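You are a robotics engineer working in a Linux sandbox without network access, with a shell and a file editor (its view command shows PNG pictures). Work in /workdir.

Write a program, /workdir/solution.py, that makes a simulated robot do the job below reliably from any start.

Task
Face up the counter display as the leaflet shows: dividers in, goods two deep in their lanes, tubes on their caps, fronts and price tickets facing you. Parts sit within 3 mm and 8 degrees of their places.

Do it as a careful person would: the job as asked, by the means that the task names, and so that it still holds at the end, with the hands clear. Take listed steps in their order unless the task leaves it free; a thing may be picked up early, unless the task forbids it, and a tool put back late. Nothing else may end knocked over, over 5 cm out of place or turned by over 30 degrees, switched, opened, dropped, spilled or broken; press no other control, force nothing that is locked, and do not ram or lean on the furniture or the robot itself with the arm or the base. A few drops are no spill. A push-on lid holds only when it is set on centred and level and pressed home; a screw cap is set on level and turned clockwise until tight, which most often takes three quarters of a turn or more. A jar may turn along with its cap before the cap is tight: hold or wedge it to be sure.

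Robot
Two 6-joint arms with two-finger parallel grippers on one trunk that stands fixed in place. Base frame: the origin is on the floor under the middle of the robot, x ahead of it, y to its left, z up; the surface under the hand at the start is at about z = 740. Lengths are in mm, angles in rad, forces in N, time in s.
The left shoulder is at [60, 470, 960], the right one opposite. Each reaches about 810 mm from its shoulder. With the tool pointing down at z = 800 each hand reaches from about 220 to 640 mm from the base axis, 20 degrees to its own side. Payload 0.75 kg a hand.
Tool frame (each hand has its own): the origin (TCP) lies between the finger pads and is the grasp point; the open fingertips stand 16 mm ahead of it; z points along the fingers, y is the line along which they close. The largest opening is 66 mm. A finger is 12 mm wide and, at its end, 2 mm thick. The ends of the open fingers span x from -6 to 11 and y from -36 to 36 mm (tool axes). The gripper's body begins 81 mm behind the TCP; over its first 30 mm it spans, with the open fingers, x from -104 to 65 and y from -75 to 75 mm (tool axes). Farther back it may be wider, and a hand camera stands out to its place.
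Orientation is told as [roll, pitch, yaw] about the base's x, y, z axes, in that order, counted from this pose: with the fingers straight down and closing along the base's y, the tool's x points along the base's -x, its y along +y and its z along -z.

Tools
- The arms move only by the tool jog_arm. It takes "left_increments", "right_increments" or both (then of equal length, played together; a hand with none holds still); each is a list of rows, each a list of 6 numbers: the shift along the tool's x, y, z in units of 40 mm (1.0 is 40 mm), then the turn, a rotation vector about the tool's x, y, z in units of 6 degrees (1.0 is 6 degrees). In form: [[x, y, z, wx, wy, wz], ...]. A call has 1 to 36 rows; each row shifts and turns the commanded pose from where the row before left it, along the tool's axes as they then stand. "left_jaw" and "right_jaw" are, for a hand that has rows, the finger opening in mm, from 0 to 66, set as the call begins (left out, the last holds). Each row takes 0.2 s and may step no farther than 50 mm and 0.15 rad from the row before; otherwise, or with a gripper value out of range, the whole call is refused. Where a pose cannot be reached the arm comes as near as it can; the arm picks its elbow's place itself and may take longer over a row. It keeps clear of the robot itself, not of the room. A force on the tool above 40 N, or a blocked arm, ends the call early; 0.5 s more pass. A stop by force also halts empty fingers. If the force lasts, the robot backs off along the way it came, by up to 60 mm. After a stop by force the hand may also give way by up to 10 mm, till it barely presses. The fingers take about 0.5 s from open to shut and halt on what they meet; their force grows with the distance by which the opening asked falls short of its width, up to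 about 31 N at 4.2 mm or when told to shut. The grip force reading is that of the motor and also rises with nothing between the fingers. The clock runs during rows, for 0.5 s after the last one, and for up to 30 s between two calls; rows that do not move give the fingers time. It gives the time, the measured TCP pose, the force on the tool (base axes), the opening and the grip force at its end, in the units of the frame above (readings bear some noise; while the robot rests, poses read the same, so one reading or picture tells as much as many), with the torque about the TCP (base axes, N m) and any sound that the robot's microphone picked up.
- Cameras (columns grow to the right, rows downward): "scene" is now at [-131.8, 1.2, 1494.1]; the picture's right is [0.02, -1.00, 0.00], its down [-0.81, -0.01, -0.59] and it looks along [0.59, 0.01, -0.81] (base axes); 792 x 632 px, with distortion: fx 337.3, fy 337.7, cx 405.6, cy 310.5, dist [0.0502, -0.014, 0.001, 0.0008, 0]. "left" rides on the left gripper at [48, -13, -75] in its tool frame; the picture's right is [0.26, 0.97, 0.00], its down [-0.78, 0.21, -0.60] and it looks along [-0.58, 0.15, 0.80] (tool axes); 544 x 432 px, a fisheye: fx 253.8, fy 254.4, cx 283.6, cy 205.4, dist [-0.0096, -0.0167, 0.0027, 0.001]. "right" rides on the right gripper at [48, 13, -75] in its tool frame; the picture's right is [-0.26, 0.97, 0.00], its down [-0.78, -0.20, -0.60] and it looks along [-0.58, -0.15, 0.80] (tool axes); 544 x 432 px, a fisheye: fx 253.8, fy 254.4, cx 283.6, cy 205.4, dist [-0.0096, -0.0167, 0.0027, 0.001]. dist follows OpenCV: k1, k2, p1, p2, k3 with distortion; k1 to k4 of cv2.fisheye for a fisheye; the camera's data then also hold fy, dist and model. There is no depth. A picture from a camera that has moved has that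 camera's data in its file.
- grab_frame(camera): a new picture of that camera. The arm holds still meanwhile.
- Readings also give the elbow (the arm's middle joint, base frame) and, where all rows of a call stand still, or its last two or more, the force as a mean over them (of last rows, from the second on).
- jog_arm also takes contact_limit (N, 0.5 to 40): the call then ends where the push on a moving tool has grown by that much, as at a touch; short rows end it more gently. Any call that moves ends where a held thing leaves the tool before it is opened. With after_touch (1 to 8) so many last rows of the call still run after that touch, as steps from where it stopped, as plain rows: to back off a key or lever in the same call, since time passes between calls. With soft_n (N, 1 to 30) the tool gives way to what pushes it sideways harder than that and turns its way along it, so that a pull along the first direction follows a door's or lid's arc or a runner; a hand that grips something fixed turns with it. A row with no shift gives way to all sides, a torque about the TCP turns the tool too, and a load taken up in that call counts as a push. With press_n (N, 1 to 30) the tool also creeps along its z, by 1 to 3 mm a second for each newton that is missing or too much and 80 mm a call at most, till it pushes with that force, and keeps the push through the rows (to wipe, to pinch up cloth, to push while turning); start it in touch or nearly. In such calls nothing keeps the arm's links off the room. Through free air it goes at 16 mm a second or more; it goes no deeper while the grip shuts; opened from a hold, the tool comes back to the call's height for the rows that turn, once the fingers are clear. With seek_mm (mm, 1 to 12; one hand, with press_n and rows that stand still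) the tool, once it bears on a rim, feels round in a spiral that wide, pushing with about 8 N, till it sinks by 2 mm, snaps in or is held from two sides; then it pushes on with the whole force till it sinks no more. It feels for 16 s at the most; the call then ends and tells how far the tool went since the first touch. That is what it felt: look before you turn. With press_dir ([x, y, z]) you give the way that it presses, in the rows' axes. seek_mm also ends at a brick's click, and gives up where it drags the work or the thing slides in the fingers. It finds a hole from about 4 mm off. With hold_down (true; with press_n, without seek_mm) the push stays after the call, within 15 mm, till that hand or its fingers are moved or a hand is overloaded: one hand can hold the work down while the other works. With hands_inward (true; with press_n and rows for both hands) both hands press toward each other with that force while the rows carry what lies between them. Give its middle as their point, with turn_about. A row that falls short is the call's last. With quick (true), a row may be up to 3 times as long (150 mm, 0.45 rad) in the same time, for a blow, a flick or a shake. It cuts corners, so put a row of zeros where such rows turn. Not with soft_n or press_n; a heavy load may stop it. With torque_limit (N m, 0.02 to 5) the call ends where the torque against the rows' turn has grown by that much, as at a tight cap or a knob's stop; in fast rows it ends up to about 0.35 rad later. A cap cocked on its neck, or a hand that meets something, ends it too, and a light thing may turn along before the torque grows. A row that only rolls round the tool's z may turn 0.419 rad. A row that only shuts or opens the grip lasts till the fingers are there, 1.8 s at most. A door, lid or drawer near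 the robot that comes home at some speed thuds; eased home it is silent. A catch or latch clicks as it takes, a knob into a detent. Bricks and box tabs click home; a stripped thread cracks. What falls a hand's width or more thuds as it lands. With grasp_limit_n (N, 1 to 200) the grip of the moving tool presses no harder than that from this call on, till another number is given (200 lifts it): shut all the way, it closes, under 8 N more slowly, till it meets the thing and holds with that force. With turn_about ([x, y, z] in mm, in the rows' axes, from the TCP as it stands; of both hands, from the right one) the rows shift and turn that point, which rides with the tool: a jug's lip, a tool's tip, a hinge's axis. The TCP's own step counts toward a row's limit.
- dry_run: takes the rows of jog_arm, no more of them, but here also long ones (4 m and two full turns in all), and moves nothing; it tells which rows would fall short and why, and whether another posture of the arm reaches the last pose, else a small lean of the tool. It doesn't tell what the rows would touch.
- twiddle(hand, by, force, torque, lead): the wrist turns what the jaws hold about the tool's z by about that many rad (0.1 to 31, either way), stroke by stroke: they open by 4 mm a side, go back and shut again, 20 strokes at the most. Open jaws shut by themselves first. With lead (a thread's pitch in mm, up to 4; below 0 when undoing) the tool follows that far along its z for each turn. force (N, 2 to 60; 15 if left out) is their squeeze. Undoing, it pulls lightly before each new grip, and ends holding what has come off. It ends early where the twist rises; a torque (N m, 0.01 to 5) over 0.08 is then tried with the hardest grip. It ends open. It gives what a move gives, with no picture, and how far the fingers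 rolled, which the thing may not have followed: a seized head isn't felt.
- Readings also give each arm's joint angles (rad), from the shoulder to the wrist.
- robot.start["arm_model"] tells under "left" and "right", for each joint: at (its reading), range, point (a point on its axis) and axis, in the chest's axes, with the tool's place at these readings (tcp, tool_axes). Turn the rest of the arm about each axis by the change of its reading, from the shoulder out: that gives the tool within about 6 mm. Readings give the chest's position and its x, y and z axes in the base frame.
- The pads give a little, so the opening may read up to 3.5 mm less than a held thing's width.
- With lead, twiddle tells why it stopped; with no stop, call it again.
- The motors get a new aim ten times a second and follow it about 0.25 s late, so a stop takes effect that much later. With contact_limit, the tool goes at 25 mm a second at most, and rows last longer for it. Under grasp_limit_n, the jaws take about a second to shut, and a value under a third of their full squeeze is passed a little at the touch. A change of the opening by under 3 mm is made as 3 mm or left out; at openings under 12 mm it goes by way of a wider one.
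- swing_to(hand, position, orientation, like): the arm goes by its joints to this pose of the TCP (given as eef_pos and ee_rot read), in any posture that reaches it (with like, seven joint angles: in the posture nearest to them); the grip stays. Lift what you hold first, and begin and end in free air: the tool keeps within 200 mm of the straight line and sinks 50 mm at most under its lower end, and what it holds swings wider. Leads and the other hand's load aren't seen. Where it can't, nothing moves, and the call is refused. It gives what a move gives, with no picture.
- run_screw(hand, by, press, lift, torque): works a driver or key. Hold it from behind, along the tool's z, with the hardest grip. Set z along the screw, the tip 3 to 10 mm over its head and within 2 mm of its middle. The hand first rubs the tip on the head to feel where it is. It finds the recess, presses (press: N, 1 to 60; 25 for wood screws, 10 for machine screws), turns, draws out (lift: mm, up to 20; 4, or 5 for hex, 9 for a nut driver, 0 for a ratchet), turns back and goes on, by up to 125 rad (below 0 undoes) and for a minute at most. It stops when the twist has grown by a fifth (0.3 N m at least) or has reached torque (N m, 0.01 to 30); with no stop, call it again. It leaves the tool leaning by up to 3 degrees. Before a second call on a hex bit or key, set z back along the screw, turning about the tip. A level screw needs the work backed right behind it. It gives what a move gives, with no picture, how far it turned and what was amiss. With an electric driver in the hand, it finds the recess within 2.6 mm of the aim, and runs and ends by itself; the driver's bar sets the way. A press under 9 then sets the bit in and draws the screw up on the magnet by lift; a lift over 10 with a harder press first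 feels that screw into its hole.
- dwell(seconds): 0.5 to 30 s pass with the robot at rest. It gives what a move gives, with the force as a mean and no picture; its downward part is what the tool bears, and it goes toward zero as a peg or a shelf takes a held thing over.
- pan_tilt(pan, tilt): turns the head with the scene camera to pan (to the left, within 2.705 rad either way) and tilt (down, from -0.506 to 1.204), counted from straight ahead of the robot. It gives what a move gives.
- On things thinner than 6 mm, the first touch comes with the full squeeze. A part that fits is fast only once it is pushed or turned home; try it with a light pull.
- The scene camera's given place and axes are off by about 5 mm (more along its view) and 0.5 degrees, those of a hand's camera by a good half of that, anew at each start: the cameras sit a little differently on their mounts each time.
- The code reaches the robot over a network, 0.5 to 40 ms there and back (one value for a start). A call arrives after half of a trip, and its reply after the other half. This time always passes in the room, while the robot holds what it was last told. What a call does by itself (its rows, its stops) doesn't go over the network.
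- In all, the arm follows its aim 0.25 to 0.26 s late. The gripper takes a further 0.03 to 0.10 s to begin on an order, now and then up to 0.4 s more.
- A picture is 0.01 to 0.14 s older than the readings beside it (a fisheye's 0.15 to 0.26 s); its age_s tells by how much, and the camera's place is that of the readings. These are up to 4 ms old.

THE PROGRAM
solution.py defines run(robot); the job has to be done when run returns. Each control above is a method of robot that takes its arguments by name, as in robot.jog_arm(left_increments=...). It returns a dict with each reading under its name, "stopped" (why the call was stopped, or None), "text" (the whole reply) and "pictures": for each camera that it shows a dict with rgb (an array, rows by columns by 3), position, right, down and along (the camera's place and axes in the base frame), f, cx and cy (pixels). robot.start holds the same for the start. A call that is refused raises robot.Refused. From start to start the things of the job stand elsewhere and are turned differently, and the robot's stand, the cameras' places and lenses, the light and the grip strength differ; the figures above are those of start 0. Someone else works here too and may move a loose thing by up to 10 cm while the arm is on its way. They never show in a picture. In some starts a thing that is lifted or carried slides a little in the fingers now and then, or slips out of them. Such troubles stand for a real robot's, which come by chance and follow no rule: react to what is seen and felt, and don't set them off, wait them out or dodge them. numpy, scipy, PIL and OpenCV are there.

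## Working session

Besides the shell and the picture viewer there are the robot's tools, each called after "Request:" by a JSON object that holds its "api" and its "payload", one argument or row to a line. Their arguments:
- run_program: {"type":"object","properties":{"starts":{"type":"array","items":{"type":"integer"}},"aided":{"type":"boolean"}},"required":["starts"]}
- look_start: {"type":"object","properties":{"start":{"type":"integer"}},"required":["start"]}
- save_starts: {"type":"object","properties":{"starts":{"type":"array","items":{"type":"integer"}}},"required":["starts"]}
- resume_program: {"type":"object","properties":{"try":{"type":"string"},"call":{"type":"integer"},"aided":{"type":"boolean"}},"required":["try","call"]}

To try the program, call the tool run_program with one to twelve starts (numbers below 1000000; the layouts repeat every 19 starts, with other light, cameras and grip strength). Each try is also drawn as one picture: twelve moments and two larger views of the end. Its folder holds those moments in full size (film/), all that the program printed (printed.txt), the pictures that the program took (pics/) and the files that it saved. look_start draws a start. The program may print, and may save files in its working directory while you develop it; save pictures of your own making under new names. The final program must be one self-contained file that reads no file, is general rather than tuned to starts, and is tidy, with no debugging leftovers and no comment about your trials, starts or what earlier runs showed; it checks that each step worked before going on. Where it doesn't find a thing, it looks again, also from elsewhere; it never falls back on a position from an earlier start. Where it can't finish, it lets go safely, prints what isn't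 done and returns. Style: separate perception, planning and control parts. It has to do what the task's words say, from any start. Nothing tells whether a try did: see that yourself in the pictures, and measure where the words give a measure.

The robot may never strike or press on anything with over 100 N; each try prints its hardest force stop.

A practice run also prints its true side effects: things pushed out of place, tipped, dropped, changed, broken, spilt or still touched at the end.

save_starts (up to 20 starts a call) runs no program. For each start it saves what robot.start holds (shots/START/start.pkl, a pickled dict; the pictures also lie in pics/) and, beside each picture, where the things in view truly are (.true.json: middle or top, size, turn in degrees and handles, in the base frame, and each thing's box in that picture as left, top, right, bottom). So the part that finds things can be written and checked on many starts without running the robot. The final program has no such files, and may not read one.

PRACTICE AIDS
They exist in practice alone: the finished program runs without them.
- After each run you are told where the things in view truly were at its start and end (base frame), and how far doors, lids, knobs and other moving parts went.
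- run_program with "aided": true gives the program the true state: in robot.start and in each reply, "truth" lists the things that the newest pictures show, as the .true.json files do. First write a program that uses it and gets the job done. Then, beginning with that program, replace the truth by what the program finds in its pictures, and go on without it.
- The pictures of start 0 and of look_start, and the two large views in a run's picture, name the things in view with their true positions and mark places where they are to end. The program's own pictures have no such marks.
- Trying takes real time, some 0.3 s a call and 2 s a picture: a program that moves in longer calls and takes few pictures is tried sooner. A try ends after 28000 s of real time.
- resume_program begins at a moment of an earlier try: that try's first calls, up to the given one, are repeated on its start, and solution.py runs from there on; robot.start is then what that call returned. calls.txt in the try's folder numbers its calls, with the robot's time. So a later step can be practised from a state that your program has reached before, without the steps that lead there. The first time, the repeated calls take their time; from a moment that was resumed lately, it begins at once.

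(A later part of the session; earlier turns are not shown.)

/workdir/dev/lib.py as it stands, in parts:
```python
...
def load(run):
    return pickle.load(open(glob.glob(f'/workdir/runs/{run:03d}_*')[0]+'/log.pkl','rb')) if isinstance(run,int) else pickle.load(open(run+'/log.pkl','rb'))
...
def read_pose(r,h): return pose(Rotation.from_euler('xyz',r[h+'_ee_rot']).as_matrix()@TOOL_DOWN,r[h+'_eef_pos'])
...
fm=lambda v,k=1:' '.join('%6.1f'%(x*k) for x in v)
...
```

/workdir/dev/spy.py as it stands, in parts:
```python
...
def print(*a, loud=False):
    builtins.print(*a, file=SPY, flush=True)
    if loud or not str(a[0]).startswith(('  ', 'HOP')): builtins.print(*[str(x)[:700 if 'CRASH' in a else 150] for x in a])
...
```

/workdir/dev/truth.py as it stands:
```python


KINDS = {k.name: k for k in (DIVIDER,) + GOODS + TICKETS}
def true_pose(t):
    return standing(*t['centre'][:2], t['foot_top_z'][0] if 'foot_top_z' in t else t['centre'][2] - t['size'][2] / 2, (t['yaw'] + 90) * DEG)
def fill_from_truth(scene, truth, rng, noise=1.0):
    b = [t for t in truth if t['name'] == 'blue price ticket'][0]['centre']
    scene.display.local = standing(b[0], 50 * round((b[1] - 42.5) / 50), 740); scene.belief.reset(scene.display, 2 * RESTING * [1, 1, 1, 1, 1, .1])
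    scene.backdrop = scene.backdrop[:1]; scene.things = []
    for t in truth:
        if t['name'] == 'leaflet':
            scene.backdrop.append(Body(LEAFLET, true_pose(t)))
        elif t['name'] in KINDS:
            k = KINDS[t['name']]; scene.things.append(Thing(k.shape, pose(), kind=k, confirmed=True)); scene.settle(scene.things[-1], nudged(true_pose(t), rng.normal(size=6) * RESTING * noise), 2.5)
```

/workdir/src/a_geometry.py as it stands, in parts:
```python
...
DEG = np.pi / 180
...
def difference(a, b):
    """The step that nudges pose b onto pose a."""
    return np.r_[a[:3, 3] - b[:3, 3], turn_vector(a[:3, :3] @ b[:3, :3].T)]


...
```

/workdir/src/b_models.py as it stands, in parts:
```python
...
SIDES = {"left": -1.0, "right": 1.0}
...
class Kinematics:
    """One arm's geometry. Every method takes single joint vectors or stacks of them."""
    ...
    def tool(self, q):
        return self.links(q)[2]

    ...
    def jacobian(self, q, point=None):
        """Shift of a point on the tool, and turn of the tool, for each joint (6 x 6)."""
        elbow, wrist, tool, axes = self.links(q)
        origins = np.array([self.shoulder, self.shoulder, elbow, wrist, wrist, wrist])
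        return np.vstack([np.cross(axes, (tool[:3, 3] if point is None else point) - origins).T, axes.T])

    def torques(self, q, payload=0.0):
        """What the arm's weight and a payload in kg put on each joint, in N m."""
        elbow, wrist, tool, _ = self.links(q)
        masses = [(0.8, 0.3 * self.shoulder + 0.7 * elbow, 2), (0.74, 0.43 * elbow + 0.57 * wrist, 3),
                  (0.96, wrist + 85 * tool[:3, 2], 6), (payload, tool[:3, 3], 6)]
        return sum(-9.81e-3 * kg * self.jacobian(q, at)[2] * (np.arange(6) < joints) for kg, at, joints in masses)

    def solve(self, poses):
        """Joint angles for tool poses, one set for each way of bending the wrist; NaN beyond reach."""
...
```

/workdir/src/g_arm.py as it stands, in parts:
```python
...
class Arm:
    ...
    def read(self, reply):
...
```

View /workdir/v/a.png

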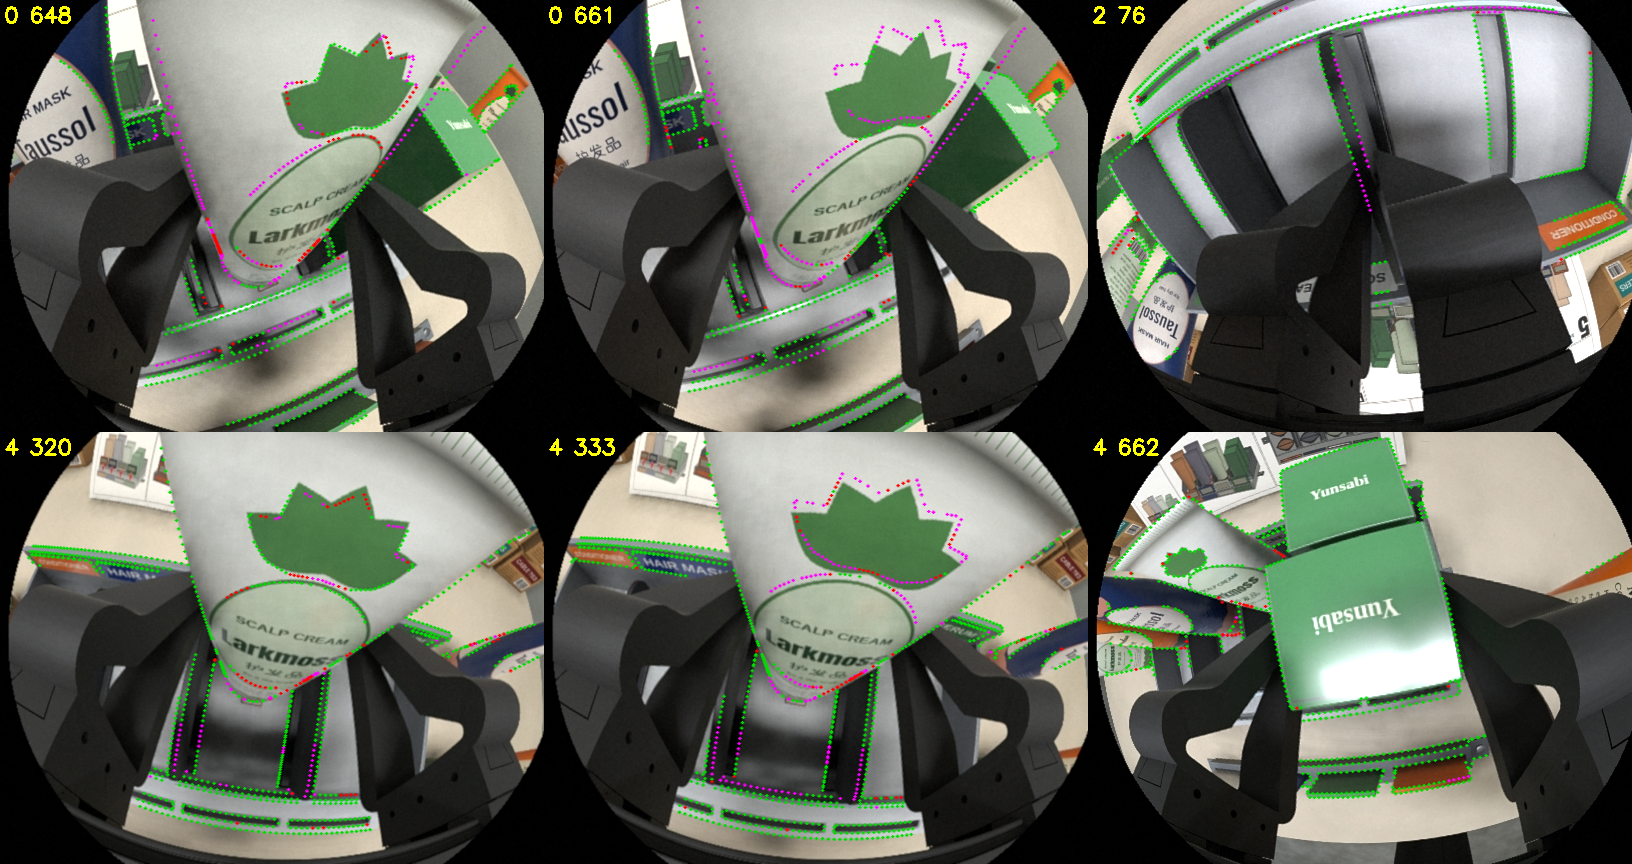

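```bash
cd /workdir/dev && cat > /tmp/a.py <<'E'
exec(open('lib.py').read())
for run,h,name,a,b in (('018_start0','left','white tube',645,666),('018_start4','left','white tube',317,323),('018_start4','right','green serum box',659,665)):
    L=load('/workdir/runs/'+run); print(run)
    for c in range(a,b+1):
        e=L['log'][c-1]; r=e['reply']; tr=[t for t in r['truth'] if t['name']==name]
        if h+'_eef_pos' in r: p=np.array(r[h+'_eef_pos'])
        t=min(tr,key=lambda t:np.linalg.norm(t['centre']-p)) if tr else None
        if e['name']=='grab_frame':
            n=[n for n in L['notes'] if n['kind']=='pic' and n['call']==c][0]
            print(c,'pic',r['pictures'][h]['age_s'],r['taken'] if not isinstance(r['taken'],dict) else '',t['centre'],'tool',fm(n['tool'][:3,3]),'rep cam',fm(r['pictures'][h]['position']))
        else: print(c,r['t'],len(e['kw'][h+'_increments']),fm(p),t and t['centre'],list(r['pictures']))
E
python /tmp/a.py
```

```text
018_start0
645 1249.0 14  514.4  -68.6  945.0 [506.0, -67.0, 937.0] []
646 pic 0.235  [506.0, -67.0, 937.0] tool  513.4  -68.8  943.4 rep cam  480.8  -35.4 1021.7
647 1254.0 16  552.4  -91.2  880.2 [545.0, -90.0, 873.0] []
648 pic 0.239  [545.0, -90.0, 873.0] tool  551.7  -91.5  877.2 rep cam  518.9  -58.4  957.0
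649 1256.7 6  551.4  -91.0  868.1 [544.0, -89.0, 861.0] []
650 1258.4 6  551.9  -90.7  862.4 [544.0, -89.0, 855.0] []
651 1259.9 5  551.8  -90.7  862.2 [544.0, -89.0, 855.0] []
652 1261.4 5  552.0  -90.7  862.1 [544.0, -89.0, 855.0] []
653 1263.3 7  551.8  -90.3  862.8 [544.0, -89.0, 856.0] []
654 1264.5 3  553.4  -92.2  869.6 [546.0, -91.0, 862.0] []
655 1265.7 3  552.1  -90.8  864.2 [544.0, -89.0, 857.0] []
656 1266.8 3  553.0  -91.9  868.3 [545.0, -90.0, 861.0] []
657 1267.9 3  551.8  -91.3  863.6 [544.0, -90.0, 857.0] []
658 1269.0 3  552.8  -91.3  865.8 [545.0, -90.0, 859.0] []
659 1270.1 3  552.7  -91.2  865.6 [545.0, -90.0, 858.0] []
660 1271.2 3  552.5  -91.2  865.3 [545.0, -90.0, 858.0] []
661 pic 0.242  [545.0, -90.0, 858.0] tool  552.3  -91.8  864.9 rep cam  518.8  -58.2  941.9
662 1273.2 3  551.5  -91.5  864.1 [544.0, -90.0, 857.0] []
663 1274.3 3  551.3  -90.8  862.6 [543.0, -89.0, 855.0] []
664 pic 0.219  [543.0, -89.0, 855.0] tool  551.0  -91.3  862.2 rep cam  517.9  -58.3  939.6
665 1277.1 6  551.6  -90.6  862.3 [544.0, -89.0, 855.0] []
666 1278.6 4  550.3  -88.4  856.0 [544.0, -89.0, 855.0] []
018_start4
317 615.7 7  517.8   58.2  946.7 [510.0, 61.0, 941.0] []
318 pic 0.184  [510.0, 61.0, 941.0] tool  519.7   60.8  948.6 rep cam  484.8   69.0 1029.6
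319 620.1 16  559.8   55.8  876.4 [552.0, 59.0, 871.0] []
320 pic 0.199  [552.0, 59.0, 871.0] tool  561.3   59.3  875.8 rep cam  526.5   66.7  958.8
321 622.4 6  558.5   55.4  867.7 [551.0, 59.0, 863.0] []
322 624.1 6  557.5   56.0  860.1 [550.0, 59.0, 855.0] []
323 625.6 5  557.9   55.8  860.1 [551.0, 59.0, 855.0] []
018_start4
659 1275.9 5  468.8  -36.1  978.4 [463.0, -21.0, 938.0] []
660 pic 0.248  [463.0, -21.0, 938.0] tool  469.6  -21.3  986.2 rep cam  466.2  -47.8 1067.4
661 1280.8 16  504.0  -36.1  900.5 [497.0, -20.0, 859.0] []
662 pic 0.256  [497.0, -20.0, 859.0] tool  503.3  -21.3  904.8 rep cam  500.4  -48.4  989.0
663 1283.8 7  500.7  -36.7  884.0 [493.0, -20.0, 842.0] []
664 1285.4 5  501.5  -36.6  881.5 [494.0, -20.0, 840.0] []
665 1286.9 5  501.4  -36.6  879.6 [494.0, -20.0, 838.0] []
```

```bash
cd /workdir/dev && cat > an11.py <<'E'
exec(open('lib.py').read())
import sys
def motors(r,h,m):
    q=np.delete(np.array(r[h+'_joint angles'],float),2); w=np.array([1,1,1,120,120,120])[:,None]; s=m.jacobian(q)*w
    return q+np.linalg.solve(s.T@s+3000*np.eye(6),s.T@(difference(read_pose(r,h),m.tool(q))*w[:,0]))
def trims(run):
    L=load(run); last=L['start']; out={h:[] for h in SIDES}
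    for i,e in enumerate(L['log'],1):
        r=e.get('reply',{})
        for h in SIDES:
            rows=e['kw'].get(h+'_increments')
            if rows is not None and len(rows)==3 and h+'_jaw' not in e['kw'] and np.abs(rows[1]).max()<1e-6:
                m=Kinematics(h); q0,q1=motors(last,h,m),motors(r,h,m); R=m.tool(q0)[:3,:3]; J=m.jacobian(q0)
                d=[np.linalg.solve(J,np.r_[R@np.array(x[:3])*40,R@np.array(x[3:])*6*DEG]) for x in rows]
                out[h].append((i,d[0]+d[2],-d[2],q1-q0,m.torques(q0)))
        if 't' in r: last=r
    return out
if __name__=='__main__':
  for run in sorted(glob.glob('/workdir/runs/%s_*'%sys.argv[1])):
    for h,T in trims(run).items():
        st,ld,got=(np.array([t[k] for t in T]) for k in (1,2,3)); line=''
        for j in range(6):
            k=np.abs(ld[:,j])>2e-3; o=(np.sign(ld[k,j])*(got[k,j]-st[k,j]))*1e3
            line+=' | n%3d L%4.1f o%5.1f±%3.1f'%(k.sum(),1e3*np.abs(ld[k,j]).mean(),o.mean(),o.std())
        print(run[-6:],h[0],line)
E
python an11.py 018 2>&1 | grep -v Warn; sed -n '/def jacobian/,/def solve/p' ../src/b_models.py
```

```text
start0 l  | n  3 L 2.5 o -0.2±0.2 | n 34 L19.7 o -0.5±3.3 | n 14 L 5.9 o  1.7±7.3 | n 44 L 3.5 o  1.6±7.2 | n 19 L 3.3 o -2.2±3.5 | n 45 L 3.4 o  0.4±8.3
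start0 r  | n  2 L 2.6 o  0.2±1.3 | n 27 L19.3 o -1.2±3.6 | n  5 L 4.6 o -1.2±3.2 | n 37 L 3.3 o  0.8±9.1 | n 17 L 3.4 o -0.8±2.8 | n 37 L 3.2 o  1.0±10.4
start2 l  | n  1 L 2.8 o 10.4±0.0 | n  4 L16.0 o  3.3±5.6 | n  2 L 8.3 o  2.7±6.4 | n  6 L 3.3 o  4.0±3.1 | n  7 L 3.3 o  0.8±3.8 | n  8 L 3.2 o -2.2±4.0
start2 r  | n 25 L 2.7 o  0.5±1.5 | n 58 L17.1 o -0.8±2.7 | n  6 L 6.3 o -1.4±3.0 | n 80 L 3.2 o  1.0±4.5 | n 49 L 3.3 o -0.2±3.8 | n 87 L 3.1 o  0.9±5.0
start3 l  | n 18 L 2.5 o -0.5±1.5 | n 42 L18.0 o -1.1±2.6 | n  6 L 7.4 o -0.3±4.3 | n 81 L 3.2 o  0.8±5.7 | n 47 L 3.4 o  1.3±3.6 | n 88 L 3.1 o  0.9±6.3
start3 r  | n  4 L 2.4 o -0.3±1.0 | n 14 L18.5 o  1.3±6.6 | n  3 L 6.3 o -6.2±9.6 | n 13 L 3.2 o  1.0±6.4 | n 10 L 3.7 o  1.5±6.9 | n 17 L 3.2 o  0.5±6.9
start4 l  | n 35 L 2.6 o  0.4±2.0 | n 94 L18.8 o -1.0±3.1 | n 17 L 5.9 o  1.3±5.4 | n120 L 3.2 o  1.2±5.8 | n 58 L 3.4 o -0.5±3.9 | n130 L 3.0 o  1.3±6.5
start4 r  | n  3 L 2.5 o -0.4±0.3 | n 13 L18.8 o -1.7±3.2 | n  2 L 8.1 o  4.3±3.7 | n 19 L 3.3 o  0.8±4.5 | n 12 L 3.2 o  0.1±4.4 | n 22 L 3.1 o  1.6±6.5
start5 l  | n  1 L 2.6 o  1.8±0.0 | n 11 L20.4 o -0.1±3.3 | n  4 L 3.9 o  3.4±4.6 | n 18 L 3.3 o -0.9±3.7 | n  8 L 3.4 o  2.1±4.0 | n 18 L 3.4 o  1.9±5.1
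start5 r  | n 14 L 2.5 o  0.7±1.6 | n 73 L18.8 o -1.1±2.8 | n  5 L 7.7 o  3.2±2.6 | n102 L 3.3 o  1.1±4.5 | n 94 L 3.3 o  0.8±4.2 | n102 L 3.1 o  1.8±5.6
    def jacobian(self, q, point=None):
        """Shift of a point on the tool, and turn of the tool, for each joint (6 x 6)."""
        elbow, wrist, tool, axes = self.links(q)
        origins = np.array([self.shoulder, self.shoulder, elbow, wrist, wrist, wrist])
        return np.vstack([np.cross(axes, (tool[:3, 3] if point is None else point) - origins).T, axes.T])

    def torques(self, q, payload=0.0):
        """What the arm's weight and a payload in kg put on each joint, in N m."""
        elbow, wrist, tool, _ = self.links(q)
        masses = [(0.8, 0.3 * self.shoulder + 0.7 * elbow, 2), (0.74, 0.43 * elbow + 0.57 * wrist, 3),
                  (0.96, wrist + 85 * tool[:3, 2], 6), (payload, tool[:3, 3], 6)]
        return sum(-9.81e-3 * kg * self.jacobian(q, at)[2] * (np.arange(6) < joints) for kg, at, joints in masses)

    def solve(self, poses):
```

```bash
cd /workdir/dev && cat > /tmp/a.py <<'E'
exec(open('lib.py').read())
for run,h,name,a,b in (('018_start0','left','navy tube',682,696),('018_start4','left','navy tube',741,747),('018_start0','left','orange tube',474,481),('018_start4','left','navy tube',383,388),('018_start4','left','orange price ticket',999,1003),('018_start3','right','green price ticket',744,747)):
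    L=load('/workdir/runs/'+run); print(run); p=np.zeros(3)
    for c in range(a,b+1):
        e=L['log'][c-1]; r=e['reply']; tr=[t for t in r['truth'] if t['name']==name]
        if e['name']=='grab_frame': continue
        p=np.array(r[h+'_eef_pos']); t=min(tr,key=lambda t:np.linalg.norm(t['centre']-p)) if tr else None
        print(c,e['name'][:4],r['t'],len(e['kw'].get(h+'_increments',[])),e['kw'].get(h+'_jaw',''),fm(p),'gap',r[h+'_finger_gap'],r[h+'_grasp_force'],t and (t['centre'],t['yaw'],t['tilt']),(r['stopped'] or '')[:50],r.get('sound',''))
E
python /tmp/a.py
```

```text
018_start0
682 jog_ 1314.3 4 0.0  382.5  424.0  833.5 gap 48.6 30.9 ([384.0, 435.0, 840.0], -134.0, 0)  
683 jog_ 1317.7 14   371.0  464.7  887.3 gap 48.6 31.3 ([373.0, 474.0, 895.0], -134.0, 0)  
684 jog_ 1320.2 13   473.6  411.7  888.1 gap 12.1 31.6 ([449.0, 462.0, 841.0], -62.0, 20) stopped in row 6 (left hand): the held thing left  
685 swin 1321.0 0   473.4  411.7  888.0 gap 12.1 31.1 ([449.0, 462.0, 841.0], -62.0, 20)  
686 jog_ 1323.2 8   372.6  466.3  894.9 gap 12.1 31.6 ([358.0, 515.0, 842.0], -73.0, 15)  
688 jog_ 1326.3 13   382.3  424.6  846.7 gap 11.9 31.1 ([361.0, 502.0, 815.0], -76.0, 55)  
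690 jog_ 1328.1 6   382.3  422.9  836.8 gap 11.9 31.4 ([360.0, 503.0, 808.0], -77.0, 60)  
691 jog_ 1329.8 6   383.1  423.3  836.1 gap 11.9 31.2 ([360.0, 503.0, 808.0], -77.0, 61)  
692 jog_ 1331.5 4 66.0  382.6  423.1  834.5 gap 66.0 0.0 ([401.0, 515.0, 759.0], -165.0, 96)  
693 jog_ 1333.8 9   371.7  459.2  857.5 gap 66.0 0.1 ([401.0, 515.0, 759.0], -165.0, 96)  
695 jog_ 1337.2 9   359.8  496.4  880.9 gap 66.0 0.1 ([401.0, 515.0, 759.0], -165.0, 96)  
018_start4
741 jog_ 1428.0 3   336.1 -184.7  930.8 gap 27.9 0.0 ([333.0, -188.0, 840.0], -83.0, 0)  
742 jog_ 1429.5 4 0.0  336.1 -184.6  930.6 gap 6.5 33.4 ([333.0, -188.0, 840.0], -83.0, 0)  
743 jog_ 1431.5 14   339.3 -179.2  973.1 gap 0.0 25.5 ([331.0, -184.0, 840.0], -80.0, 0) stopped in row 6 (left hand): the held thing left  
744 swin 1432.2 0   340.5 -178.6  973.2 gap 0.0 25.7 ([331.0, -184.0, 840.0], -80.0, 0)  
745 jog_ 1434.6 9   341.8 -161.0 1008.8 gap 0.0 26.1 ([331.0, -184.0, 840.0], -80.0, 0)  
746 jog_ 1437.8 13   319.4  -80.8 1020.6 gap 0.0 26.0 ([331.0, -184.0, 840.0], -80.0, 0)  
018_start0
474 jog_ 916.1 11   581.9   81.2  877.2 gap 65.8 0.1 ([603.0, 66.0, 865.0], -90.0, 0)  
476 jog_ 919.7 8   597.8   52.9  863.5 gap 65.8 0.1 ([603.0, 66.0, 865.0], -90.0, 0)  
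477 jog_ 921.3 4 0.0  597.8   52.8  863.6 gap 40.5 30.8 ([603.0, 66.0, 865.0], -90.0, 0)  
478 jog_ 924.6 14   575.0   93.5  911.1 gap 39.6 28.4 ([579.0, 108.0, 912.0], -87.0, 11)  
479 jog_ 926.6 6   577.1   93.3  976.7 gap 39.6 28.3 ([581.0, 107.0, 979.0], -88.0, 15)  
480 jog_ 928.3 6   571.4   98.7  937.8 gap 39.6 28.6 ([576.0, 113.0, 940.0], -87.0, 11)  
018_start4
383 jog_ 732.1 3   428.6  371.6  936.0 gap 27.5 0.1 ([424.0, 363.0, 840.0], 33.0, 0)  
384 jog_ 733.6 4 0.0  428.6  371.5  936.1 gap 6.8 32.5 ([424.0, 363.0, 840.0], 33.0, 0)  
385 jog_ 736.9 14   389.4  350.4  984.8 gap 6.8 33.1 ([385.0, 342.0, 890.0], 34.0, 1)  
386 jog_ 739.4 9   424.9  307.9 1044.8 gap 6.8 33.2 ([406.0, 293.0, 953.0], 24.0, 9)  
387 jog_ 745.4 27   564.5  185.9 1044.0 gap 6.8 32.9 ([553.0, 177.0, 951.0], -88.0, 6)  
018_start4
999 jog_ 1957.3 8   357.4   -0.1  798.9 gap 19.7 0.2 ([358.0, -28.0, 770.0], -90.0, 0)  
1000 jog_ 1958.4 3   358.2    2.0  797.4 gap 19.7 0.0 ([358.0, -28.0, 770.0], -90.0, 0)  
1001 jog_ 1960.0 4 0.0  359.7    3.2  797.0 gap 3.7 33.0 ([358.0, -28.0, 770.0], -90.0, 2)  
1002 jog_ 1963.3 14   362.2   32.8  868.1 gap 3.7 32.8 ([360.0, 7.0, 832.0], -91.0, 13)  
018_start3
744 jog_ 1486.8 8   358.4   46.1  796.8 gap 20.5 0.1 ([358.0, 58.0, 770.0], -90.0, 0)  
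745 jog_ 1488.3 4 0.0  358.5   46.1  797.0 gap 3.8 32.1 ([357.0, 58.0, 770.0], -90.0, 2)  
746 jog_ 1491.7 14   354.6   15.1  866.9 gap 3.8 32.9 ([354.0, 29.0, 836.0], -90.0, 8)  
```

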